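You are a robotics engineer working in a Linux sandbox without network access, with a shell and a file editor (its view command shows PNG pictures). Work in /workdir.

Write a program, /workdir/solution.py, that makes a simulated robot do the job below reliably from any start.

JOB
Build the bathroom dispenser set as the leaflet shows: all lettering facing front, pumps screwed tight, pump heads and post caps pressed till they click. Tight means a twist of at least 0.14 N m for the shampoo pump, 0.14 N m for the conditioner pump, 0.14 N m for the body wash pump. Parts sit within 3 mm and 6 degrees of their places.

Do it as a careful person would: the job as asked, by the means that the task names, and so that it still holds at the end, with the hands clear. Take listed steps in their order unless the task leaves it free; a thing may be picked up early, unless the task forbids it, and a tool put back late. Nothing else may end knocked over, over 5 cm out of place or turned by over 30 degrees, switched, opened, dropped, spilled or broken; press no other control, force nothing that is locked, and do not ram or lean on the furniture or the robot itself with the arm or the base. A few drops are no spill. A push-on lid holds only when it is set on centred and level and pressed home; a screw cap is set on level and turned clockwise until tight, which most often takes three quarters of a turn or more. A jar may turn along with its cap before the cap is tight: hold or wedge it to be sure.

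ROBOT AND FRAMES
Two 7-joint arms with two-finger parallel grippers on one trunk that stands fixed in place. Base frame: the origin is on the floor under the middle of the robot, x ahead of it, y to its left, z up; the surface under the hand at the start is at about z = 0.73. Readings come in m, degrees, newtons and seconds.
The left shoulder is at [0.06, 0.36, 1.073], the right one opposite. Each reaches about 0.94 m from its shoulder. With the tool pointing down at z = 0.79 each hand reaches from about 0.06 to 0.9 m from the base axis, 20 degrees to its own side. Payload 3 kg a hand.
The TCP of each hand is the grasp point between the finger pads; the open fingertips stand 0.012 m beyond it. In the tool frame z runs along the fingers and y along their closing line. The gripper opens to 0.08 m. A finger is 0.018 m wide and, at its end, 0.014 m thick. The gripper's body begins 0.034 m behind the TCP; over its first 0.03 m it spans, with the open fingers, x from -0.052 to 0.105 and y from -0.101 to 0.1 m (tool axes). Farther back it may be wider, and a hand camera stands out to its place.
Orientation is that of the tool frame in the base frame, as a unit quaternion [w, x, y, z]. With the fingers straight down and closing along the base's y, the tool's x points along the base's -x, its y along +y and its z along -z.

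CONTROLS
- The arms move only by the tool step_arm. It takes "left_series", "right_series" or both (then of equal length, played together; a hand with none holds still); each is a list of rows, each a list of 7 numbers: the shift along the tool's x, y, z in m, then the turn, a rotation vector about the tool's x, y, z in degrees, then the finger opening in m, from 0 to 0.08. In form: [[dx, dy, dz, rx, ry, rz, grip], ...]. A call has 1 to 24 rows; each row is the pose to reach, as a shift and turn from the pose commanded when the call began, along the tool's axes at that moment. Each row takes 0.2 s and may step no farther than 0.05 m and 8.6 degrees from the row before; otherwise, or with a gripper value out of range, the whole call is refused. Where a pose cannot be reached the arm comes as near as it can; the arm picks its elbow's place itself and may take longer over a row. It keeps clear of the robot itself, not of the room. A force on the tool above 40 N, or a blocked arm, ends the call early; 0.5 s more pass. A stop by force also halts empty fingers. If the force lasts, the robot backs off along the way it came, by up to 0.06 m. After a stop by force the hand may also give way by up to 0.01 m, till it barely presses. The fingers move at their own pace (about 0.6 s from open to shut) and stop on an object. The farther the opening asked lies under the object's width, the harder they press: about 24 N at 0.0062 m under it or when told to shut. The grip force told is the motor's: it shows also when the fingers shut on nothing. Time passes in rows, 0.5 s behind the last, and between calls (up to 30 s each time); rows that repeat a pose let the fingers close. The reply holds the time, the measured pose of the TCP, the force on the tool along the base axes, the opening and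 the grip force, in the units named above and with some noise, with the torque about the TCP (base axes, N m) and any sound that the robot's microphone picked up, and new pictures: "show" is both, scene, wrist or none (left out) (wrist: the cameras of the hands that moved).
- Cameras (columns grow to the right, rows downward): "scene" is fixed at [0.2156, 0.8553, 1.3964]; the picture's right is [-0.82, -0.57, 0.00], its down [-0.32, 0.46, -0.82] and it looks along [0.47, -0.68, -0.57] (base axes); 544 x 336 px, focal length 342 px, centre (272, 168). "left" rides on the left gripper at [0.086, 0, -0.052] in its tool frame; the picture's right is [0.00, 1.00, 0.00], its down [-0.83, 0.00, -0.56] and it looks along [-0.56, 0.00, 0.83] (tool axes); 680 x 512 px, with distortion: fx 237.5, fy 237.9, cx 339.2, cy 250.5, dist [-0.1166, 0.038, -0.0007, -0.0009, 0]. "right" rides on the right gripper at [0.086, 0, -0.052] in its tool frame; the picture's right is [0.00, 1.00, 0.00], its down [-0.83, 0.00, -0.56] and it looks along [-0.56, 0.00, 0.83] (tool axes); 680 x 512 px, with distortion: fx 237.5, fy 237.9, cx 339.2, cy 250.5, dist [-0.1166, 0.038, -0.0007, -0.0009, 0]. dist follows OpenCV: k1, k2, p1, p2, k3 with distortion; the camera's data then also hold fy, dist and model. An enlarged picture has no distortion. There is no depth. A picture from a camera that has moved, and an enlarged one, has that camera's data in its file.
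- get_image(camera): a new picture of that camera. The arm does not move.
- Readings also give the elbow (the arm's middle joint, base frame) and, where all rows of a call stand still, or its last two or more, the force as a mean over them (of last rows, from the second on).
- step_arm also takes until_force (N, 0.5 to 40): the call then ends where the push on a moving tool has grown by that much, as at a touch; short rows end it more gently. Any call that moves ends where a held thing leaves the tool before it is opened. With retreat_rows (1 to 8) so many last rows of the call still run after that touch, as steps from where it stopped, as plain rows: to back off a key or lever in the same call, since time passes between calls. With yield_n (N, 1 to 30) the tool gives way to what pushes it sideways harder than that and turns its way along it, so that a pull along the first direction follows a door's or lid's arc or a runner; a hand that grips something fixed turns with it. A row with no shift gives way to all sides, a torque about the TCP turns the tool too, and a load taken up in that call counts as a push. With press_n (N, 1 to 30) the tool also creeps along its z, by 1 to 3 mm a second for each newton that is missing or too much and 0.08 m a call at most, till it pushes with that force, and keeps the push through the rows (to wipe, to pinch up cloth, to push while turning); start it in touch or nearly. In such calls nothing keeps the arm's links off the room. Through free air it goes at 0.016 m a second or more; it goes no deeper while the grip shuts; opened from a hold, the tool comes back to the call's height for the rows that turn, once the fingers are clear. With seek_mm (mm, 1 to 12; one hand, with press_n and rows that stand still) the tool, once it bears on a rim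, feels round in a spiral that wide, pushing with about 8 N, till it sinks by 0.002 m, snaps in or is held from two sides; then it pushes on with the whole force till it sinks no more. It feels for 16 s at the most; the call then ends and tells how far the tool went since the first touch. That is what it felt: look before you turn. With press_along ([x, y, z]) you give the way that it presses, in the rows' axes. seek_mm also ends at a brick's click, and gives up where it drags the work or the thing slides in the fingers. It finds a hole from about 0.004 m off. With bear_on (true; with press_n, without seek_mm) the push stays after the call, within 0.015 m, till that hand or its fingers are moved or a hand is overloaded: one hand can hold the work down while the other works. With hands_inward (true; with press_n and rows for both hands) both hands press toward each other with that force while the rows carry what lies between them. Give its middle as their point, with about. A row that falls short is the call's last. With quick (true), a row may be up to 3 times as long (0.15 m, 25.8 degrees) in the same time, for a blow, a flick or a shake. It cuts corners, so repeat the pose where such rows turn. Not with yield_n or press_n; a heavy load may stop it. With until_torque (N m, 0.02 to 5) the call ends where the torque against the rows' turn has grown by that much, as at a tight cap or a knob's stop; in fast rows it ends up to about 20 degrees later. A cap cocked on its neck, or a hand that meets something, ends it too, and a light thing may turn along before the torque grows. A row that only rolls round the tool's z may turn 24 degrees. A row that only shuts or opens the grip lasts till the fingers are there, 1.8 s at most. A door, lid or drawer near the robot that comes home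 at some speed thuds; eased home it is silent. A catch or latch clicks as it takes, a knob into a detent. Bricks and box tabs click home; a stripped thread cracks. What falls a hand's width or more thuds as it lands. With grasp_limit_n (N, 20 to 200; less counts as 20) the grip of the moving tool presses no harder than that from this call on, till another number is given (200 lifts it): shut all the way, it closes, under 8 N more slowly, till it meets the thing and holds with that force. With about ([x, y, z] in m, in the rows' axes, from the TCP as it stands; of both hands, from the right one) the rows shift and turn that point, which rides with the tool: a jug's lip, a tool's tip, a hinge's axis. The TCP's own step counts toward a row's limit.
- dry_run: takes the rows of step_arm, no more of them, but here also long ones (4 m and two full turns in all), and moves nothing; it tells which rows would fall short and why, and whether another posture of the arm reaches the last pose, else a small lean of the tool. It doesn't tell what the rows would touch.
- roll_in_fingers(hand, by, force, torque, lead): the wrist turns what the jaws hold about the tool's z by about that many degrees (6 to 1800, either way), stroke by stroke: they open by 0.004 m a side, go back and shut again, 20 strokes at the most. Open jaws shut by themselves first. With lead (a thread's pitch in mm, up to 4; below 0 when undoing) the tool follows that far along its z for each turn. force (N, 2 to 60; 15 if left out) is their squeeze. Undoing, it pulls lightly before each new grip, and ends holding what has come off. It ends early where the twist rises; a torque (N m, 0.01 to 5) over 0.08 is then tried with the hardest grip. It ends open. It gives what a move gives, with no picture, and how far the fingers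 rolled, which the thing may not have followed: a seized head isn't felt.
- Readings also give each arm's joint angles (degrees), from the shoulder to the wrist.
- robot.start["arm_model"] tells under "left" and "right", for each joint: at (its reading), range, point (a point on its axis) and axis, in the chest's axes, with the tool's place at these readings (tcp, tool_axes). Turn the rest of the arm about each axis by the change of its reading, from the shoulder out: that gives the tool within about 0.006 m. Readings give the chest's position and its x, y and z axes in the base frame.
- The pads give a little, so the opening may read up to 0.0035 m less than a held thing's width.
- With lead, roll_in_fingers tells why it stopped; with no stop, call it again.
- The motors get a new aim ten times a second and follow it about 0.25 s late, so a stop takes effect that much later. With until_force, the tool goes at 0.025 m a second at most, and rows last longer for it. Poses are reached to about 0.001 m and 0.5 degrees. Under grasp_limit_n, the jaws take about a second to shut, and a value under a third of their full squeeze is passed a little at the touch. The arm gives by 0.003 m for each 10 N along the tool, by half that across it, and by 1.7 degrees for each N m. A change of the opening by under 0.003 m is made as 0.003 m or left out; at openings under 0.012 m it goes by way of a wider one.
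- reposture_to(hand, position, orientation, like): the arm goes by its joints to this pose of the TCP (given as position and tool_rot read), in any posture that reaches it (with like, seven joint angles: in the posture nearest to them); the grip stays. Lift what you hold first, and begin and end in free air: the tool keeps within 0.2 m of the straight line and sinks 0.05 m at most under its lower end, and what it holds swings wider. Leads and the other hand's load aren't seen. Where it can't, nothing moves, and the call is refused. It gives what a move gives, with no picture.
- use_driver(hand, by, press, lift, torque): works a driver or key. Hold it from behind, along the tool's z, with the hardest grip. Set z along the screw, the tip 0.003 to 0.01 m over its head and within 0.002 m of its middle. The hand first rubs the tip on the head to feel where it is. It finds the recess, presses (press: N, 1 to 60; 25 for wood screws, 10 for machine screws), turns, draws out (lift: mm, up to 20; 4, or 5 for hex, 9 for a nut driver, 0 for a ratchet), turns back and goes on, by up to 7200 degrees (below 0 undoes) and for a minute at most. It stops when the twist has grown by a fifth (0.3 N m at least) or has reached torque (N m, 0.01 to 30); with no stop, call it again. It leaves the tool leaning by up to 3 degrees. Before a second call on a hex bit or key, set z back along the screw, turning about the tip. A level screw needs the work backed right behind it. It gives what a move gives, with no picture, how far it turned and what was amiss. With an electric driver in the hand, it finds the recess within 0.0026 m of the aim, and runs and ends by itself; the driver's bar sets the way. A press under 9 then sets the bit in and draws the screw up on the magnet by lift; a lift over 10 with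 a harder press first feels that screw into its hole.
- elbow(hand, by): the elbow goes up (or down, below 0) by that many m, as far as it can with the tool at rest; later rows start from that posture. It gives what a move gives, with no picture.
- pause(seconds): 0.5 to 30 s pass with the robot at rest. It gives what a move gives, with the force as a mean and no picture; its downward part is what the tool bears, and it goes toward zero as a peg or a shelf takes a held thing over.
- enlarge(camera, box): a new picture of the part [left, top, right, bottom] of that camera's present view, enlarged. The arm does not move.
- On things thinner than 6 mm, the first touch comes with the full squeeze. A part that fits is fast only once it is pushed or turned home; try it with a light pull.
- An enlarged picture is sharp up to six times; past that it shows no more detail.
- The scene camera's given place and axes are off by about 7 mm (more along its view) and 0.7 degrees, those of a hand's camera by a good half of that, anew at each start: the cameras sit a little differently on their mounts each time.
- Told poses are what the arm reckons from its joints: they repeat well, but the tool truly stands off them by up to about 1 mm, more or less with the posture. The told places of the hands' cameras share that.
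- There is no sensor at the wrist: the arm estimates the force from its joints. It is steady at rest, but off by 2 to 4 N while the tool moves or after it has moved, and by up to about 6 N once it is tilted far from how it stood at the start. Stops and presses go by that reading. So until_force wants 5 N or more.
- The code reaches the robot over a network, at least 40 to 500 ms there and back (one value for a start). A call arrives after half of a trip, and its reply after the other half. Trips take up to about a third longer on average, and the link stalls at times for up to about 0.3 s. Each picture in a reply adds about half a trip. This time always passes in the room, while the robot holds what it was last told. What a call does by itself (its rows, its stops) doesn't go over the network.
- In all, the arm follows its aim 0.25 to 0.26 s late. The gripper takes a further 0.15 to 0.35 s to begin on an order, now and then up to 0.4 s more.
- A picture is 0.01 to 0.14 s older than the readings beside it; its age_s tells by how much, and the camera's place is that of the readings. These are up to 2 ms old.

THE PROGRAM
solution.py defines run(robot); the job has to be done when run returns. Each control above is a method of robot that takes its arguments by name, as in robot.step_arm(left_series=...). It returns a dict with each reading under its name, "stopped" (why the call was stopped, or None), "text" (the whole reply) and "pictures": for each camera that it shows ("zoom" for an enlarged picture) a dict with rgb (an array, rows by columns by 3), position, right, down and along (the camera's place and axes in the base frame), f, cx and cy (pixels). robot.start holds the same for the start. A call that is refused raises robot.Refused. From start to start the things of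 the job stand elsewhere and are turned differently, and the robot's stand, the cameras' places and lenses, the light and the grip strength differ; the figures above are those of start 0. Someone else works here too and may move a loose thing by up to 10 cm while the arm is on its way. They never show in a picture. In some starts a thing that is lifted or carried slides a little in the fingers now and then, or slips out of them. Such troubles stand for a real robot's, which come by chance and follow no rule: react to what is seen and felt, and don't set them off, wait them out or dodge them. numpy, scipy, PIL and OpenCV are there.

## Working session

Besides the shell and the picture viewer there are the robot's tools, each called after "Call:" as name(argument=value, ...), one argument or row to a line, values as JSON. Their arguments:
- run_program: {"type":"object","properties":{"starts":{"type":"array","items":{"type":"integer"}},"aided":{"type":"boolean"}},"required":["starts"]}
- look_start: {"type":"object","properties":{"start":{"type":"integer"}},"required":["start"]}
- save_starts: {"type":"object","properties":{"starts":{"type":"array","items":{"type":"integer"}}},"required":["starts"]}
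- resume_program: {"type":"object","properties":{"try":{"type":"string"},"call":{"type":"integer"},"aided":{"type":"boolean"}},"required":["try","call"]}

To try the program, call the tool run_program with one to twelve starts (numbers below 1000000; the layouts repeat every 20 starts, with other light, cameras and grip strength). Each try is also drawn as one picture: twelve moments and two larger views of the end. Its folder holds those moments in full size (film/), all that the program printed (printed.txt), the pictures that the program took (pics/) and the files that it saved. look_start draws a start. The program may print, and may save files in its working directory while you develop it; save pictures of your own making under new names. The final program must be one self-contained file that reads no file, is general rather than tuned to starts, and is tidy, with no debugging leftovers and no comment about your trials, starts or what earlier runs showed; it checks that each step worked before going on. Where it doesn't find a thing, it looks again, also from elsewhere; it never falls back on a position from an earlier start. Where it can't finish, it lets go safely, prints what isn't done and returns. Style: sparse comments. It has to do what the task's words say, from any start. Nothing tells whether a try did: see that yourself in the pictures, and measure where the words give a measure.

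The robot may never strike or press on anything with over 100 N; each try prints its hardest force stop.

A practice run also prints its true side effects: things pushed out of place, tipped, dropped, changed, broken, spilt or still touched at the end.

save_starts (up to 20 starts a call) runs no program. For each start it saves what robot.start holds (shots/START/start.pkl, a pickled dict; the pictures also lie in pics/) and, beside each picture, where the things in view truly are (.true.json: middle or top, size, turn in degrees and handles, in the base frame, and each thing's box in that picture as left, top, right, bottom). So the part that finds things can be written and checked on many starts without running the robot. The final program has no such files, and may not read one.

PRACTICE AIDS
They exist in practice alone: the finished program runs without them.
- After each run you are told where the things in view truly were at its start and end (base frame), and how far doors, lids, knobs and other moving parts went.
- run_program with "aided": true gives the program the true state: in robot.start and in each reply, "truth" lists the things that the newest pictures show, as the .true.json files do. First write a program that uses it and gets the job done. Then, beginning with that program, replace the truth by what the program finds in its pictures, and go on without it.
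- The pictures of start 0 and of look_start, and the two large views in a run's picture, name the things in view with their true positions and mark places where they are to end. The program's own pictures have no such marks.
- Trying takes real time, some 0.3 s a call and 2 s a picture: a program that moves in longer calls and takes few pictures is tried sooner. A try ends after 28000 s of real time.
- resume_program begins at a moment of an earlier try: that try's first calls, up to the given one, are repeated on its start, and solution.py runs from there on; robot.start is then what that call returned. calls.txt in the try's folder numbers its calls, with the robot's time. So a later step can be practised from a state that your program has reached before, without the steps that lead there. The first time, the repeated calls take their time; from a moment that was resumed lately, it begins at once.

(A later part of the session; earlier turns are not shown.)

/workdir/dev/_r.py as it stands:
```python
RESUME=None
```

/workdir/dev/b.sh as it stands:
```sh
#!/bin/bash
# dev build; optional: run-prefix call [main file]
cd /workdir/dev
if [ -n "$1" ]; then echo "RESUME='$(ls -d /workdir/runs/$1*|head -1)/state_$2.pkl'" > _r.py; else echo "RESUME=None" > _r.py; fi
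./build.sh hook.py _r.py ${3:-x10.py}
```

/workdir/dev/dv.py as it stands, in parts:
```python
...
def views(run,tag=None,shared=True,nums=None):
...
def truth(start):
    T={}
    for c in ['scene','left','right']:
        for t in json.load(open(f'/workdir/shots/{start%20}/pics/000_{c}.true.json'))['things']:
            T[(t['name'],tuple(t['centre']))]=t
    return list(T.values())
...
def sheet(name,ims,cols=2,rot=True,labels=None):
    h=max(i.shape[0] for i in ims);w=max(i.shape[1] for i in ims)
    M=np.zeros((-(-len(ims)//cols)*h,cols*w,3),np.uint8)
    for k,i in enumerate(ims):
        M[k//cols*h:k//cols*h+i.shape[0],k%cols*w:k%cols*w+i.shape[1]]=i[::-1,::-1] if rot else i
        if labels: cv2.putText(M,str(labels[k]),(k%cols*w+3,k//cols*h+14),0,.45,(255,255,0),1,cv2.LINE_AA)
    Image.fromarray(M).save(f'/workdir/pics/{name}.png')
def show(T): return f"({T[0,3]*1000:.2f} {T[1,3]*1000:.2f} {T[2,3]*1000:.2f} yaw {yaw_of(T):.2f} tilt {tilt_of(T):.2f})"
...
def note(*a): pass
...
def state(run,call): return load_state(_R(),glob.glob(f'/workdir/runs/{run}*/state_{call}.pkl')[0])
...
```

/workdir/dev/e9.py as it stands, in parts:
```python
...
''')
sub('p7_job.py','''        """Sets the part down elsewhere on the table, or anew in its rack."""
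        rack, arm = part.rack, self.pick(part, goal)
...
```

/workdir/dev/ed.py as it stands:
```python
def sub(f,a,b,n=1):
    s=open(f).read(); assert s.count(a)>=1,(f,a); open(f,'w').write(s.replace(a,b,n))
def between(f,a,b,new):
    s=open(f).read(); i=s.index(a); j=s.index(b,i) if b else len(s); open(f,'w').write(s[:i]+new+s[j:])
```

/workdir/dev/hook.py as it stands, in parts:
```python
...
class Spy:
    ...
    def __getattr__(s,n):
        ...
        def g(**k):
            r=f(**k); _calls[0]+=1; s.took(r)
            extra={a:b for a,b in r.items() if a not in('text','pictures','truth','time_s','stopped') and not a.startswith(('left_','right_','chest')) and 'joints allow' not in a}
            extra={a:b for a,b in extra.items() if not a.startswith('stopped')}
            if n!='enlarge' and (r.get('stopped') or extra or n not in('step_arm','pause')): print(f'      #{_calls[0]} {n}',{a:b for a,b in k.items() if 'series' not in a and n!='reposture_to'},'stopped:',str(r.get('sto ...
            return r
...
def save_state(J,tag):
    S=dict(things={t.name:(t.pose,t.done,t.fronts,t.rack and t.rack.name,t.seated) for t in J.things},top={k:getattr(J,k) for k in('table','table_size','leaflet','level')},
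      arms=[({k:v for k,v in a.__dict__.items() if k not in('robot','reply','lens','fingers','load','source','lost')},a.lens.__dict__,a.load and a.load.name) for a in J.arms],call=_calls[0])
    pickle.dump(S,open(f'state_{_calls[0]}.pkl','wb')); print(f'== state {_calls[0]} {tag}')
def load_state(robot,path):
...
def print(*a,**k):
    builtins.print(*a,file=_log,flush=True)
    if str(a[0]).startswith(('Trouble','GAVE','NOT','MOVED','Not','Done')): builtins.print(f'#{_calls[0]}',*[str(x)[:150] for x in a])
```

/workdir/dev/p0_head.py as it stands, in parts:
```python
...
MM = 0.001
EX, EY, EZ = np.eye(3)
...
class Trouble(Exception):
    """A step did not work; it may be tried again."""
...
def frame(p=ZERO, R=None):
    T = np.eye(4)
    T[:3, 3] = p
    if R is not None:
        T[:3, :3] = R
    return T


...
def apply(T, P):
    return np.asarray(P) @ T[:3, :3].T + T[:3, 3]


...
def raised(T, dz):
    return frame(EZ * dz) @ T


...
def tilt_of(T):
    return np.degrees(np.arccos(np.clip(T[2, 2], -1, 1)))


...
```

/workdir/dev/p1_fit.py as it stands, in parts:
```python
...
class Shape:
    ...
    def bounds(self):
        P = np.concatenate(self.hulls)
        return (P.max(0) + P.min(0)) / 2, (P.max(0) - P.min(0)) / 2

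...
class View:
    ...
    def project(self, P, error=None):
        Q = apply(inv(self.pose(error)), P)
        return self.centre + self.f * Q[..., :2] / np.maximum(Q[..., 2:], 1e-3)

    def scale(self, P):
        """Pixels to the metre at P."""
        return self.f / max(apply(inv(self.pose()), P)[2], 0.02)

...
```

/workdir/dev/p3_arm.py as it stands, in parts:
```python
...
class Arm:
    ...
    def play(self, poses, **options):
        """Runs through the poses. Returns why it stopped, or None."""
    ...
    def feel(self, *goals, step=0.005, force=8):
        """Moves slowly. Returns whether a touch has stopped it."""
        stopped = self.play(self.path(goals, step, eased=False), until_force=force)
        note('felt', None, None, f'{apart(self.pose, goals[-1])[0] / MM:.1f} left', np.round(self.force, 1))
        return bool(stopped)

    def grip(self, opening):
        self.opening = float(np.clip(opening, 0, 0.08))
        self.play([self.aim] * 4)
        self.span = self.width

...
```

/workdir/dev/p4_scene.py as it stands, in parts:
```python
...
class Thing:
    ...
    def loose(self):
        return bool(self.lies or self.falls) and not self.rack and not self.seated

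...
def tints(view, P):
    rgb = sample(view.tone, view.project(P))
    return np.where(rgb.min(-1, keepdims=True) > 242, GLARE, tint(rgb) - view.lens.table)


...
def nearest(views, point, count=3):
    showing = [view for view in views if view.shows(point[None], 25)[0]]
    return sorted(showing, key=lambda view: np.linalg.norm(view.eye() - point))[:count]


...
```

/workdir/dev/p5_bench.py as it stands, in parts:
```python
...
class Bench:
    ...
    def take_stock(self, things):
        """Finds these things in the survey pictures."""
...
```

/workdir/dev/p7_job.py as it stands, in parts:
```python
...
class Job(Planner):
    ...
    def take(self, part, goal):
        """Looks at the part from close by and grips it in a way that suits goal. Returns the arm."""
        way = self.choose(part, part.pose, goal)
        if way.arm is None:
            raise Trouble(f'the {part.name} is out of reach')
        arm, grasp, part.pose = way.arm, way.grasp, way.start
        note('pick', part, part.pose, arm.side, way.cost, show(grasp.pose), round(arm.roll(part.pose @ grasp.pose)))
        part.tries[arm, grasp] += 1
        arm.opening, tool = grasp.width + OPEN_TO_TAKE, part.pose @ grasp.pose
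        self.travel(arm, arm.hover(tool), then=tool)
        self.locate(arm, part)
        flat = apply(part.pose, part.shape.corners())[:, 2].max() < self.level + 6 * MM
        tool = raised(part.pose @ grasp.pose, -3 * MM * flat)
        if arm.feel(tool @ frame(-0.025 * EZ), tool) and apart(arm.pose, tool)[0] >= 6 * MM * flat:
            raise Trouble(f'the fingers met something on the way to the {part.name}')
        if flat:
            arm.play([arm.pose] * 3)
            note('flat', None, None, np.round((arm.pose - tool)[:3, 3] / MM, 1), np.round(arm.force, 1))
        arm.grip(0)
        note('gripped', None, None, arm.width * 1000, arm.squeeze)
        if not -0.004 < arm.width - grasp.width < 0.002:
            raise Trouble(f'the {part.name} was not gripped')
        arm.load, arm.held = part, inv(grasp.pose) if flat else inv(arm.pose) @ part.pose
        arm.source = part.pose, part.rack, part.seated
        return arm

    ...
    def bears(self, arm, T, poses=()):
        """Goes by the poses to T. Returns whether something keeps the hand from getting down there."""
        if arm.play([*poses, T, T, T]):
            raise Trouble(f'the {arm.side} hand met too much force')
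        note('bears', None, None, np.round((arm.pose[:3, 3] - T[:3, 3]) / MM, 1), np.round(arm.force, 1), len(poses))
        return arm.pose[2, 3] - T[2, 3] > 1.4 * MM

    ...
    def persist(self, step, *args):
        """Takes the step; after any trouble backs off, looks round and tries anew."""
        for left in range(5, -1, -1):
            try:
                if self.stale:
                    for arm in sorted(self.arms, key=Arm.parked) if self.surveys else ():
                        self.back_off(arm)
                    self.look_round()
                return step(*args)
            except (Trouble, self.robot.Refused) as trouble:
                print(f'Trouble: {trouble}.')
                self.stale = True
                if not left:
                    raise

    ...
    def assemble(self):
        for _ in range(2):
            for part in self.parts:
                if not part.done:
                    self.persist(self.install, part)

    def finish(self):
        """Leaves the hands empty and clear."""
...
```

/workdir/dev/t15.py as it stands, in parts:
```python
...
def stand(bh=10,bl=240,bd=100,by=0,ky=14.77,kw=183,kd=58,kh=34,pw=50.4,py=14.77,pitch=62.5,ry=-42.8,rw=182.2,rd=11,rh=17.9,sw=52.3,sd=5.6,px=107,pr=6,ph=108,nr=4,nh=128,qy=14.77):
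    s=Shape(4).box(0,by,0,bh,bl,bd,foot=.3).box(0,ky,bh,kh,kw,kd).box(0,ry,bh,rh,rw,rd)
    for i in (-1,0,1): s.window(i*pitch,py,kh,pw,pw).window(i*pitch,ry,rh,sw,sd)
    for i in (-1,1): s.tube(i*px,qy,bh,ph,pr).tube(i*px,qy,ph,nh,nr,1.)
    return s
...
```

```bash
cd /workdir/dev; cat > x20.py <<'EOF'
def run(robot):
    robot=Spy(robot)
    J=robot.job=load_state(robot,RESUME)
    for p in J.parts:
        if p.pose is None: p.tries[0]=1; p.rack=None; J.stale=True
    try: J.assemble()
    except (Trouble,robot.Refused) as t: print('GAVE UP',t); save_state(J,'gave up')
    J.finish()
    print('NOT PLACED',[p.name for p in J.parts if not p.done])
EOF
./b.sh 042_start24 558 x20.py
```

```text
2290 ../solution.py
```

Call:
resume_program(
  try="042_start24",
  call=558,
  aided=true,
)

```text
start 24: the program ran to its end; ended at 2103 s after 233 calls; force stops 1, the hardest at 40 N; side effects: none; picture: runs/047_start24/film.png
truly, at the start (base frame, m): dispenser stand middle [0.503, -0.052, 0.794], turned 57.0 degrees; shampoo bottle middle [0.473, 0.437, 0.791], turned -167.0 degrees; shampoo name plate middle [0.453, 0.256, 0.748], turned -91.0 degrees; conditioner bottle middle [0.67, 0.217, 0.791], turned 75.0 degrees; conditioner name plate middle [0.452, 0.174, 0.748], turned -91.0 degrees; body wash bottle middle [0.66, 0.297, 0.791], turned -167.0 degrees; body wash name plate middle [0.454, 0.338, 0.748], turned -91.0 degrees; lock bar middle [0.554, 0.288, 0.746], turned -95.0 degrees; shampoo pump middle [0.585, -0.26, 0.806], turned -94.0 degrees; shampoo pump head middle [0.496, -0.426, 0.74], turned -115.0 degrees; conditioner pump middle [0.581, -0.318, 0.806], turned -94.0 degrees; conditioner pump head middle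 [0.423, -0.225, 0.74], turned -118.0 degrees; body wash pump middle [0.577, -0.376, 0.806], turned -94.0 degrees; body wash pump head middle [0.436, -0.306, 0.74], turned -89.0 degrees; post cap middle [0.494, -0.312, 0.739], turned -129.0 degrees; post cap middle [0.501, -0.258, 0.739], turned -129.0 degrees
truly, at the end (base frame, m): dispenser stand middle [0.521, -0.04, 0.794], turned -90.0 degrees; shampoo bottle middle [0.537, 0.022, 0.803], turned -90.0 degrees; shampoo name plate middle [0.48, 0.022, 0.756], turned -90.0 degrees; conditioner bottle middle [0.537, -0.04, 0.803], turned -89.0 degrees; conditioner name plate middle [0.48, -0.04, 0.756], turned -90.0 degrees; body wash bottle middle [0.538, -0.102, 0.803], turned -89.0 degrees; body wash name plate middle [0.481, -0.102, 0.756], turned -90.0 degrees; lock bar middle [0.538, -0.04, 0.843], turned 90.0 degrees; shampoo pump middle [0.537, 0.022, 0.828], turned -67.0 degrees; shampoo pump head middle [0.525, 0.022, 0.888], turned -89.0 degrees; conditioner pump middle [0.537, -0.04, 0.827], turned -89.0 degrees; conditioner pump head middle [0.525, -0.04, 0.889], turned -89.0 degrees; body wash pump middle [0.538, -0.102, 0.828], turned -67.0 degrees; body wash pump head middle [0.526, -0.102, 0.889], turned -91.0 degrees; post cap middle [0.537, 0.066, 0.857], turned -114.0 degrees; post cap middle [0.537, -0.146, 0.857], turned -139.0 degrees
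#606 Trouble: the body wash name plate slipped out of the fingers.
#680 Trouble: the right arm fell short by 65 mm and 0 degrees.
#791 NOT PLACED []
```

```bash
cd /workdir/runs/047_start24; grep -v 'holdfits\|felt\| cand ' log.txt | cut -c1-330 | awk 'NR<75'
```

```text
      #572 reposture_to {} stopped: None {}
  #582 v10 t1460 c3 found stand (521.8 -40.3 729.6 y-89.8 t0.0) 0.691  | err 0.8 -0.3 -0.9 y0.2 truetilt 0
  #582 v10 t1460 c12 found stand (521.8 -40.3 729.6 y-89.8 t0.0) 0.691  | err 0.8 -0.3 -0.9 y0.2 truetilt 0
  #582 v10 t1460 c19 found body wash name plate (435.1 -46.5 732.4 y-90.8 t90.0)  | err 0.1 -0.7 0.4 y0.2 truetilt 90
  #582 v10 t1460 c19 face body wash name plate (435.1 -46.5 732.4 y-90.8 t90.0) 0.041 929.458 
== state 582 before body wash name plate
  #592 v13 t1507 c24 found body wash name plate (433.9 -45.4 732.4 y-90.5 t90.0)  | err -1.1 0.5 0.4 y0.5 truetilt 90
  #592 v13 t1507 c24 face body wash name plate (433.9 -45.4 732.4 y-90.5 t90.0) 0.105 2866.001 
  #592 v13 t1507 c53 pick body wash name plate (433.9 -45.4 732.4 y-90.5 t90.0) right 1.008 (-0.0 -10.6 14.0 y-90.0 t90.0) -85 
      #594 reposture_to {} stopped: None {}
  #601 v14 t1573 c58 sight body wash name plate (434.9 -46.2 732.1 y-90.8 t90.0) 0.877  | err -0.1 -0.4 0.1 y0.2 truetilt 90
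      #602 step_arm {'until_force': 8} stopped: stopped in row 14 (right hand): touch {}
  #603 v14 t1579 c59 flat   [0.2 0.1 2.8] [ 0.6 -1.4  1.7] 
  #604 v14 t1581 c59 gripped   48.900 29.900 
      #606 step_arm {} stopped: stopped in row 12 (right hand): the held thing left the tool {}
Trouble: the body wash name plate slipped out of the fingers.
      #618 reposture_to {} stopped: None {}
      #623 reposture_to {} stopped: None {}
  #633 v24 t1645 c62 found stand (521.7 -40.3 729.6 y-89.8 t0.0) 0.761  | err 0.7 -0.3 -0.9 y0.2 truetilt 0
  #633 v24 t1645 c70 found body wash name plate (356.9 -157.7 732.4 y-91.1 t90.0)  | err -0.1 -0.0 0.4 y-0.1 truetilt 90
  #633 v24 t1645 c70 face body wash name plate (356.9 -157.7 732.4 y-91.1 t90.0) 0.043 765.602 
== state 633 before body wash name plate
  #644 v27 t1687 c75 found body wash name plate (356.8 -157.9 732.4 y-91.1 t90.0)  | err -0.2 -0.2 0.4 y-0.1 truetilt 90
  #644 v27 t1687 c75 face body wash name plate (356.8 -157.9 732.4 y-91.1 t90.0) 0.079 2567.825 
  #644 v27 t1687 c114 pick body wash name plate (356.8 -157.9 732.4 y-91.1 t90.0) right 0.980 (-0.0 -10.6 14.0 y90.0 t90.0) 101 
  #648 v28 t1734 c114 sight body wash name plate (357.1 -158.0 732.1 y-91.1 t90.0) 0.858  | err 0.1 -0.3 0.1 y-0.1 truetilt 90
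      #649 step_arm {'until_force': 8} stopped: stopped in row 14 (right hand): the force on the tool passed its limit at 40 N (the readings are from after the stop) {'stops so far': '1, the hardest at 40 N'}
      #650 step_arm {} stopped: None {'stops so far': '1, the hardest at 40 N'}
  #650 v28 t1739 c114 flat   [ 0.1 -0.1  2.9] [ 1.3 -0.8  1.5] 
      #651 step_arm {} stopped: None {'stops so far': '1, the hardest at 40 N'}
  #651 v28 t1742 c114 gripped   48.900 30.100 
      #652 step_arm {} stopped: None {'stops so far': '1, the hardest at 40 N'}
      #653 step_arm {} stopped: None {'stops so far': '1, the hardest at 40 N'}
      #654 step_arm {} stopped: None {'stops so far': '1, the hardest at 40 N'}
      #655 step_arm {} stopped: None {'stops so far': '1, the hardest at 40 N'}
  #656 v29 t1756 c116 sight body wash name plate (407.6 -281.5 763.2 y30.1 t90.1) 0.695 hold (0.2 -0.7 -0.0 y-0.0 t0.0)  | err 0.5 -0.3 1.2 y0.1 truetilt 90
      #657 step_arm {'until_force': 8} stopped: None {'stops so far': '1, the hardest at 40 N'}
      #658 step_arm {} stopped: None {'stops so far': '1, the hardest at 40 N'}
      #659 step_arm {} stopped: None {'stops so far': '1, the hardest at 40 N'}
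      #660 step_arm {} stopped: None {'stops so far': '1, the hardest at 40 N'}
  #661 v30 t1766 c117 sight body wash name plate (407.3 -281.9 732.0 y30.2 t90.0) 0.859  | err 0.3 -0.8 0.0 y0.2 truetilt 90
  #661 v30 t1766 c121 pick body wash name plate (407.3 -281.9 732.0 y30.2 t90.0) right 0.682 (-0.0 -13.4 25.6 y-90.0 t137.0) 34 
      #662 step_arm {} stopped: None {'stops so far': '1, the hardest at 40 N'}
      #663 step_arm {} stopped: None {'stops so far': '1, the hardest at 40 N'}
      #664 step_arm {} stopped: None {'stops so far': '1, the hardest at 40 N'}
      #665 step_arm {'until_force': 10} stopped: None {'stops so far': '1, the hardest at 40 N'}
  #666 v31 t1791 c121 sight body wash name plate (407.2 -281.6 731.8 y30.2 t90.0) 0.866  | err 0.2 -0.5 -0.2 y0.2 truetilt 90
      #667 step_arm {'until_force': 8} stopped: stopped in row 14 (right hand): touch {'stops so far': '1, the hardest at 40 N'}
      #668 step_arm {} stopped: None {'stops so far': '1, the hardest at 40 N'}
  #668 v31 t1797 c121 flat   [-0.9  2.5  2.9] [-0.9  1.6 -0.3] 
      #669 step_arm {} stopped: None {'stops so far': '1, the hardest at 40 N'}
  #669 v31 t1799 c121 gripped   48.900 30.100 
      #670 step_arm {} stopped: None {'stops so far': '1, the hardest at 40 N'}
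      #671 step_arm {} stopped: None {'stops so far': '1, the hardest at 40 N'}
      #672 step_arm {} stopped: None {'stops so far': '1, the hardest at 40 N'}
      #673 step_arm {} stopped: None {'stops so far': '1, the hardest at 40 N'}
  #674 v32 t1814 c124 sight body wash name plate (400.4 -240.6 757.9 y-119.7 t0.2) 0.819 hold (-0.2 -0.0 -3.2 y0.2 t0.0)  | err 0.3 -0.6 -0.1 y0.3 truetilt 0
      #675 step_arm {'until_force': np.float64(8.6)} stopped: None {'stops so far': '1, the hardest at 40 N'}
      #676 step_arm {} stopped: None {'stops so far': '1, the hardest at 40 N'}
      #677 step_arm {} stopped: None {'stops so far': '1, the hardest at 40 N'}
      #678 step_arm {} stopped: None {'stops so far': '1, the hardest at 40 N'}
  #679 v33 t1824 c124 sight body wash name plate (400.2 -240.8 730.2 y-120.7 t0.0) 0.909  | err 1.2 -0.8 0.2 y-0.7 truetilt 0
  #679 v33 t1824 c124 pick body wash name plate (400.2 -240.8 730.2 y-120.7 t0.0) right 0.000 (-0.0 -5.3 25.8 y-90.0 t154.0) -108 
      #680 step_arm {} stopped: None {'right hand out of reach, approached as far as the arm can': 'row 8 (row 8: joint 5, 6 at its end (1 is at the shoulder); short by 0.015 m and 0.0 degrees)', 'stops so far': '1, the hardest at 40 N'}
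Trouble: the right arm fell short by 65 mm and 0 degrees.
      #681 step_arm {'until_force': 15} stopped: None {'right hand out of reach, approached as far as the arm can': 'row 1 (row 1: joint 5, 6 at its end (1 is at the shoulder); short by 0.008 m and 0.0 degrees)', 'stops so far': '1, the hardest at 40 N'}
      #682 step_arm {} stopped: None {'right hand out of reach, approached as far as the arm can': 'row 2 (row 2: joint 5, 6 at its end (1 is at the shoulder); short by 0.02 m and 0.0 degrees)', 'stops so far': '1, the hardest at 40 N'}
      #683 step_arm {'until_force': 15} stopped: None {'right hand out of reach, approached as far as the arm can': 'row 2 (row 2: joint 5, 6 at its end (1 is at the shoulder); short by 0.011 m and 0.0 degrees)', 'stops so far': '1, the hardest at 40 N'}
      #684 reposture_to {} stopped: None {'stops so far': '1, the hardest at 40 N'}
      #685 step_arm {} stopped: None {'stops so far': '1, the hardest at 40 N'}
      #687 step_arm {} stopped: None {'stops so far': '1, the hardest at 40 N'}
      #689 step_arm {} stopped: None {'stops so far': '1, the hardest at 40 N'}
      #691 step_arm {} stopped: None {'stops so far': '1, the hardest at 40 N'}
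      #693 step_arm {} stopped: None {'stops so far': '1, the hardest at 40 N'}
```

```bash
cd /workdir/dev; cat > _e.py <<'EOF'
from ed import *
sub('hook.py',"if not a.startswith('stopped')}","if not a.startswith(('stopped','stops so far'))}")
EOF
python3 _e.py; cd /workdir/runs/047_start24; sed 's/, *.stops so far.: [^}]*//' log.txt | grep -v "holdfits\|felt\| cand \|None {'stops so far" | cut -c1-230 | awk '/Trouble: the right arm fell/{c=1} c' | head -50; python3 - <<'EOF'
import pickle,numpy as np
S=pickle.load(open('state_582.pkl','rb')); print(S['top'])
EOF
grep -h '^ *6[0-4][0-9] ' calls.txt | head -0; python3 - <<'EOF'
import pickle,glob
for f in ['v031.pkl','v032.pkl','v033.pkl']: d=pickle.load(open(f,'rb')); print(d['joints'],d['tcp'])
EOF
```

```text
Trouble: the right arm fell short by 65 mm and 0 degrees.
      #681 step_arm {'until_force': 15} stopped: None {'right hand out of reach, approached as far as the arm can': 'row 1 (row 1: joint 5, 6 at its end (1 is at the shoulder); short by 0.008 m and 0.0 degrees)'}
      #682 step_arm {} stopped: None {'right hand out of reach, approached as far as the arm can': 'row 2 (row 2: joint 5, 6 at its end (1 is at the shoulder); short by 0.02 m and 0.0 degrees)'}
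      #683 step_arm {'until_force': 15} stopped: None {'right hand out of reach, approached as far as the arm can': 'row 2 (row 2: joint 5, 6 at its end (1 is at the shoulder); short by 0.011 m and 0.0 degrees)'}
  #705 v43 t1876 c127 found stand (521.6 -40.2 729.6 y-89.8 t0.0) 0.715  | err 0.6 -0.2 -0.9 y0.2 truetilt 0
  #705 v43 t1876 c138 found stand (521.6 -40.2 729.6 y-89.8 t0.0) 0.715  | err 0.6 -0.2 -0.9 y0.2 truetilt 0
== state 705 before body wash name plate
  #716 v46 t1922 c148 found body wash name plate (399.2 -240.7 730.4 y59.6 t0.0)  | err 0.2 -0.7 0.4 y-0.4 truetilt 0
  #716 v46 t1922 c148 face body wash name plate (399.2 -240.7 730.4 y59.6 t0.0) 0.004 764.750 
  #716 v46 t1922 c148 face body wash name plate (399.2 -240.7 758.4 y-120.4 t180.0) 0.005 815.048 
  #716 v46 t1922 c148 face body wash name plate (399.2 -240.7 730.4 y-120.4 t0.0) 0.042 569.529 
  #716 v46 t1922 c148 pick body wash name plate (399.2 -240.7 730.4 y-120.4 t0.0) left 0.157 (-0.0 -5.3 25.8 y-90.0 t154.0) 80 
  #721 v47 t1945 c148 sight body wash name plate (397.1 -237.9 730.3 y-120.4 t0.0) 0.716  | err -1.9 2.1 0.3 y-0.4 truetilt 0
  #723 v47 t1952 c148 gripped   49.100 30.100 
  #726 v48 t1957 c151 sight body wash name plate (480.3 -102.5 759.9 y-89.8 t0.1) 0.790 hold (0.1 0.0 -1.0 y-0.1 t0.0)  | err -2.6 0.5 -0.1 y0.2 truetilt 0
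  #727 v49 t1957 c151 sight stand (521.3 -39.7 729.7 y-89.7 t0.0) 0.687  | err 0.3 0.3 -0.8 y0.3 truetilt 0
  #728 v50 t1957 c151 sight stand (521.0 -39.7 729.7 y-89.7 t0.0) 0.704  | err 0.0 0.3 -0.8 y0.3 truetilt 0
  #730 v50 t1965 c151 bears   [-0.  -0.6  0.5] [0.5 1.  1.1] 0 
  #731 v50 t1966 c151 bears   [-0.  -0.7  3. ] [-0.2  2.5  6.8] 0 
  #732 v50 t1968 c151 bears   [ 0.1 -0.1  2.7] [-0.2  1.5  4.4] 4 
  #733 v50 t1971 c151 bears   [-0.1 -0.4  2.7] [-0.6  3.4  4.4] 4 
  #734 v50 t1973 c151 bears   [-0.2 -0.7  2.6] [-0.4  1.1  2.8] 4 
  #735 v50 t1975 c151 bears   [ 0.3 -0.7  2.7] [-1.2  2.2  4.1] 4 
  #736 v50 t1978 c151 bears   [-0.  -0.1  2.8] [1.3 2.7 4.7] 4 
  #737 v50 t1980 c151 bears   [-0.3 -0.5  2.8] [0.7 2.2 4.9] 4 
  #738 v50 t1982 c151 bears   [ 0.1 -0.2  2.7] [1.2 3.8 3.4] 4 
  #739 v50 t1984 c151 bears   [-0.6 -0.5  0.1] [-0.4  2.9 -1.2] 4 
  #740 v50 t1986 c151 bears   [-0.6 -0.3  0.9] [-2.5  1.7  0. ] 0 
  #741 v50 t1987 c151 bears   [-0.7 -0.1  0.2] [-0.5  1.2  0.7] 0 
  #745 v51 t1995 c152 sight stand (520.8 -39.5 729.6 y-89.8 t0.0) 0.656  | err -0.2 0.5 -0.9 y0.2 truetilt 0
  #746 v52 t1995 c152 sight stand (520.7 -39.5 729.5 y-89.9 t0.0) 0.661  | err -0.3 0.5 -1.0 y0.1 truetilt 0
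  #747 v53 t1995 c152 overhang body wash name plate  0.600 [ -0. -79. 227.]  | err -1.1 0.4 -0.4 y0.2 truetilt 0 
== state 747 before conditioner name plate
  #750 v54 t2007 c154 sight conditioner name plate (452.2 173.9 734.4 y-90.7 t0.0) 0.703  | err 0.2 -0.1 0.4 y0.3 truetilt 0
  #750 v54 t2007 c154 face conditioner name plate (452.2 173.9 734.4 y-90.7 t0.0) 0.135 2555.887 
  #750 v54 t2007 c154 pick conditioner name plate (452.2 173.9 734.4 y-90.7 t0.0) right 0.000 (-0.0 -5.3 35.2 y-90.0 t154.0) -106 
  #756 v55 t2028 c154 sight conditioner name plate (452.8 174.3 734.0 y-90.8 t0.0) 0.894  | err 0.8 0.3 0.0 y0.2 truetilt 0
  #758 v55 t2035 c155 gripped   48.900 30.400 
  #763 v56 t2048 c157 sight conditioner name plate (479.8 -39.9 761.3 y-89.8 t0.1) 0.896 hold (0.0 0.0 0.3 y-0.2 t0.0)  | err 0.8 -0.9 0.3 y0.2 truetilt 0
  #764 v57 t2048 c157 sight stand (521.3 -40.9 730.7 y-89.8 t0.0) 0.616  | err 0.3 -0.9 0.2 y0.2 truetilt 0
  #765 v58 t2048 c157 sight stand (522.8 -42.4 729.4 y-89.6 t0.0) 0.594  | err 1.8 -2.4 -1.1 y0.4 truetilt 0
  #767 v58 t2055 c157 bears   [-0.   0.1  0.5] [-0.5 -0.2  2. ] 0 
  #768 v58 t2057 c157 bears   [-0.1  0.3  0.2] [-0.1  0.5  1.2] 0 
  #769 v58 t2058 c157 bears   [-0.   0.2  0.5] [-0.3  0.5  0.8] 0 
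  #774 v59 t2068 c158 sight stand (521.3 -40.9 730.5 y-90.0 t0.0) 0.574  | err 0.3 -0.9 0.0 y0.0 truetilt 0
  #775 v60 t2068 c158 sight stand (521.8 -40.9 730.4 y-89.7 t0.0) 0.629  | err 0.8 -0.9 -0.1 y0.3 truetilt 0
  #776 v61 t2068 c158 overhang conditioner name plate  -0.500 [ -0. -80. 227.]  | err 0.8 -1.2 0.4 y0.3 truetilt 0 
  #780 v62 t2078 c159 sight stand (521.2 -40.8 730.5 y-89.9 t0.0) 0.610  | err 0.2 -0.8 0.0 y0.1 truetilt 0
  #781 v63 t2078 c159 sight stand (521.2 -40.9 730.6 y-90.0 t0.0) 0.572  | err 0.2 -0.9 0.1 y0.0 truetilt 0
  #782 v64 t2078 c159 overhang shampoo name plate  -0.400 [  0. -79. 227.]  | err 0.2 -0.9 0.5 y0.1 truetilt 0 
{'table': array([[ 0.99997638, -0.00687269,  0.        ,  0.64280054],
       [ 0.00687269,  0.99997638,  0.        , -0.04522296],
       [ 0.        ,  0.        ,  1.        ,  0.73037876],
       [ 0.        ,  0.        ,  0.        ,  1.        ]]), 'table_size': array([ 599.7074585 , 1072.41796875]), 'leaflet': array([[-0.17364818,  0.98480775,  0.        ,  0.67      ],
       [-0.98480775, -0.17364818,  0.        , -0.129     ],
       [ 0.        ,  0.        ,  1.        ,  0.73      ],
       [ 0.        ,  0.        ,  0.        ,  1.        ]]), 'level': np.float64(0.7303787649980266)}
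[102.4  32.3 -56.6 156.  -43.7  26.6 -30.8] [ 0.3742 -0.2252  0.7828]
[110.5  56.6 -50.3 142.4 158.3  -5.3 -55.5] [ 0.3886 -0.234   0.7866]
[110.2  51.4 -45.9 141.7 141.6 -11.6 -37.3] [ 0.3832 -0.2017  0.7998]
```

```bash
cd /workdir/dev; cat > _e.py <<'EOF'
from ed import *
between('p7_job.py','''        tool = raised(part.pose @ grasp.pose, -3 * MM * flat)''','''        arm.grip(0)
        note('gripped\'''','''        tool = part.pose @ grasp.pose
        if arm.feel(tool @ frame(-0.025 * EZ), raised(tool, 3 * MM * flat)):
            raise Trouble(f'the fingers met something on the way to the {part.name}')
        if flat:
            for down in (1, 3, 5):
                if self.bears(arm, raised(tool, -down * MM), [raised(tool, (1.5 - down) * MM)]):
                    break
            arm.play([arm.pose] * 3)
            note('flat', None, None, np.round((arm.pose - tool)[:3, 3] / MM, 1), np.round(arm.force, 1))
''')
sub('p7_job.py','for left in range(5, -1, -1):','for left in range(8, -1, -1):')
EOF
python3 _e.py; cat > t78.py <<'EOF'
# detection of dropped parts in the 044 surveys
from dv import *
import dv
def tcheck(part,T,TR):
    name='post cap' if 'cap' in part.name else part.name
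    c=[t for t in TR.values() if t['name']==name]
    if T is None: return 'NONE '+str([(t['centre'],t['tilt']) for t in c])
    m=apply(T,np.array([0,-.0119,.0102]) if name.endswith('head') else part.shape.bounds[0]); t=min(c,key=lambda t:np.linalg.norm(m-t['centre']))
    return f"err {np.round((m-t['centre'])*1000,1)} tilt {tilt_of(T):.0f}/{t['tilt']} true {t['centre']} y{t['yaw']}"
dv.note=lambda w,th=None,T=None,*m: print('     ',w,th.name,show(T),*[round(float(x),2) for x in m]) if os.environ.get('V') and T is not None else None
for run,bar,call in [r for r in (('044_start25',159,302),('044_start33',173,324),('044_start38',173,329)) if r[0][-2:] in sys.argv[1]]:
    J=state(run,call); TR=pickle.load(open(f'/workdir/runs/{run}/truth.pkl','rb'))
    J.views=views(f'/workdir/runs/{run}','after')
    for v in J.views: v.lens.table=v.d['table']
    L=[p for p in J.parts if not p.seated and (len(sys.argv)<3 or sys.argv[2] in p.name)]
    for p in L:
        if p.pose is None or not p.rack: p.tries[0]=1; p.rack=None; p.pose=None
    print(run,len(J.views),show(J.stand.pose)); t0=time.time()
    J.take_stock([t for t in J.things if t in L and t.loose()])
    for p in L: print('  ',p.name,tcheck(p,p.pose,TR))
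    print(round(time.time()-t0))
EOF
timeout 570 python3 t78.py 25,33,38
```

```text
044_start25 10 (554.90 75.17 731.26 yaw -81.05 tilt 0.00)
   left post cap err [0.4 0.4 1. ] tilt 0/0 true [0.494, -0.248, 0.739] y-71.0
   right post cap err [ 4.3 -0.7  0.5] tilt 90/88 true [0.636, -0.058, 0.739] y-97.0
   shampoo pump err [ 0.2 -0.9  0.2] tilt 90/90 true [0.702, 0.089, 0.746] y21.0
   conditioner pump err [-0.6 -0.4  0.4] tilt 81/81 true [0.73, -0.061, 0.742] y142.0
   body wash pump NONE [([0.617, -0.257, 0.806], 0)]
   shampoo pump head err [0.8 0.  0.8] tilt 90/90 true [0.391, 0.067, 0.739] y146.0
   conditioner pump head err [-0.4  0.   0.7] tilt 180/180 true [0.502, -0.049, 0.74] y-110.0
   body wash pump head err [ 2.2 -0.3  0.7] tilt 0/0 true [0.38, -0.145, 0.74] y-84.0
   shampoo name plate err [  5.2   3.2 -10.9] tilt 24/11 true [0.504, 0.135, 0.76] y-80.0
   body wash name plate err [208.8 243.2 -14.1] tilt 19/0 true [0.524, 0.008, 0.756] y-80.0
   conditioner name plate err [ 9.   9.4 23.6] tilt 22/90 true [0.484, 0.094, 0.732] y-80.0
67
044_start33 10 (539.82 -39.97 730.16 yaw -50.17 tilt 0.00)
   left post cap err [-0.4  0.5  0.6] tilt 0/0 true [0.599, -0.243, 0.739] y-72.0
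   right post cap err [-0.4  0.9  0.1] tilt 90/88 true [0.516, -0.166, 0.739] y-42.0
   shampoo pump err [-0.6  0.5 -0. ] tilt 81/81 true [0.66, -0.143, 0.742] y130.0
   conditioner pump NONE [([0.628, -0.222, 0.746], 90)]
   body wash pump err [-0.9 -0.5 -0.2] tilt 90/90 true [0.591, -0.337, 0.746] y10.0
   shampoo pump head err [-1.1 -1.1  0.4] tilt 90/90 true [0.449, -0.175, 0.739] y-13.0
   conditioner pump head err [151.9 -52.6   1.3] tilt 0/90 true [0.434, -0.16, 0.739] y-115.0
   body wash pump head err [0.6 0.3 0.3] tilt 0/0 true [0.488, -0.265, 0.74] y-105.0
   shampoo name plate err [ 197.8 -237.4  -31.1] tilt 74/10 true [0.471, -0.02, 0.76] y-48.0
   body wash name plate err [-0.5  1.7  0.1] tilt 0/0 true [0.542, 0.053, 0.744] y-66.0
   conditioner name plate NONE [([0.403, 0.056, 0.744], 0)]
71
044_start38 10 (540.66 -39.47 730.45 yaw -70.02 tilt 0.00)
   left post cap err [-106.4    4.5    0.4] tilt 90/90 true [0.582, -0.165, 0.739] y29.0
   right post cap NONE [([0.582, -0.165, 0.739], 90), ([0.628, -0.029, 0.01], 135)]
   shampoo pump NONE [([0.535, 0.025, 0.84], 6)]
   conditioner pump NONE [([0.47, 0.045, 0.016], 90)]
   body wash pump err [0.6 1.6 0.1] tilt 90/90 true [0.624, -0.171, 0.746] y-158.0
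   shampoo pump head NONE [([0.536, -0.144, 0.752], 0)]
   conditioner pump head err [115.1   4.9   0.7] tilt 90/90 true [0.463, -0.156, 0.739] y169.0
   body wash pump head err [-1.  -1.1  0.6] tilt 180/0 true [0.489, -0.206, 0.74] y-108.0
   shampoo name plate err [11.1  5.5 17.7] tilt 11/112 true [0.494, 0.009, 0.749] y-70.0
   body wash name plate err [ 50.5 285.3 750.6] tilt 23/90 true [0.704, -0.068, 0.002] y113.0
   conditioner name plate NONE [([0.45, -0.002, 0.732], 90)]
49
```

```bash
cd /workdir/dev; cat > t79.py <<'EOF'
from dv import *
ims=[];lab=[]
for run,call,names in (('044_start25',302,('shampoo','conditioner')),('044_start33',324,('shampoo','conditioner')),('044_start38',329,('shampoo','conditioner'))):
    TR=pickle.load(open(f'/workdir/runs/{run}/truth.pkl','rb')); V=views(f'/workdir/runs/{run}','after')
    for v in V: v.lens.table=v.d['table']
    for n in names:
        c=np.array([t for t in TR.values() if t['name']==n+' name plate'][0]['centre'])
        for v in nearest(V,c,4):
            u=v.project(c); r=0.05*v.scale(c)
            M=np.array([[100/r,0,100-u[0]*100/r],[0,100/r,100-u[1]*100/r]])
            im=cv2.warpAffine(v.rgb,M,(200,200),flags=cv2.INTER_CUBIC); ims.append((255*(im/255.)**.7).astype(np.uint8)); lab.append(f'{run[-2:]} {n[:4]} '+' '.join(f'{x:.2f}' for x in tints(v,c[None])[0]))
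sheet('a',ims,8,labels=[l[:8] for l in lab]); print(*lab,sep='\n')
EOF
python3 t79.py
```

```text
25 sham 0.23 -0.20 -0.65
25 sham 0.24 -0.21 -0.78
25 sham 0.19 -0.18 -0.66
25 cond -0.10 -0.35 -0.39
25 cond -0.09 -0.35 -0.47
25 cond -0.14 -0.41 -0.45
33 sham 0.25 -0.22 -0.83
33 sham 0.30 -0.15 -0.04
33 cond 0.05 -0.25 -0.10
33 cond -0.00 -0.24 -0.02
33 cond 0.05 -0.29 -0.63
38 sham 0.74 -0.72 -1.45
38 sham 0.69 -0.62 -1.31
38 cond 0.00 -0.21 0.00
38 cond 0.01 -0.21 -0.03
```

View /workdir/pics/a.png

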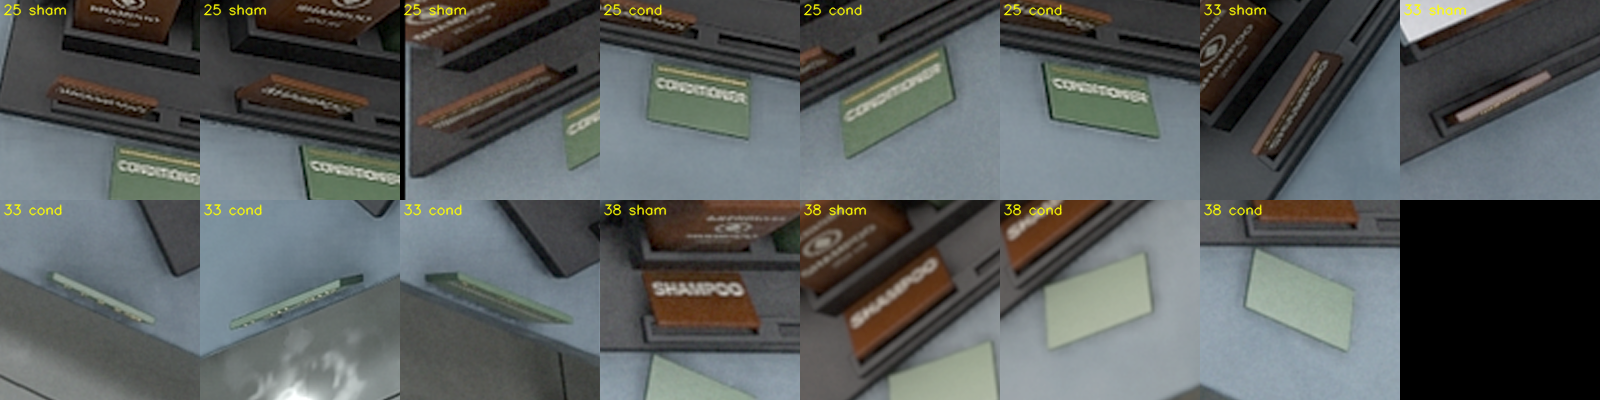

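```bash
cd /workdir/dev; V=1 python3 t78.py 25 'conditioner name' | cut -c1-150; grep -n 'is_colour\|\.colour' p*.py | cut -c1-150
```

```text
044_start25 10 (554.90 75.17 731.26 yaw -81.05 tilt 0.00)
      cand conditioner name plate (483.43 95.94 730.50 yaw 89.31 tilt 0.00) 0.88 0.37 0.0
      cand conditioner name plate (468.69 92.02 732.50 yaw -80.09 tilt 90.00) 0.61 0.76 0.0
      cand conditioner name plate (497.99 104.86 742.58 yaw -79.96 tilt 21.69) 0.63 0.91 0.15
      found conditioner name plate (497.99 104.86 742.58 yaw -79.96 tilt 21.69)
   conditioner name plate err [ 9.   9.4 23.6] tilt 22/90 true [0.484, 0.094, 0.732] y-80.0
8
p4_scene.py:94:        self.name, self.colour, self.goal, self.host, self.rack = name, colour, goal, host, rack
p4_scene.py:220:def is_colour(t, colour):
p4_scene.py:308:            votes[i] += free * (is_colour(t, colour) != other)
p4_scene.py:363:            beside = thing.colour if fallen else None
p4_scene.py:364:            image = self.open * self.share(heights[0], thing.colour, False, beside)
p5_bench.py:217:            plan.explain(*thing.solid(), thing.colour)
p5_bench.py:230:                    plan.explain(*item.solid(), item.colour)
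```

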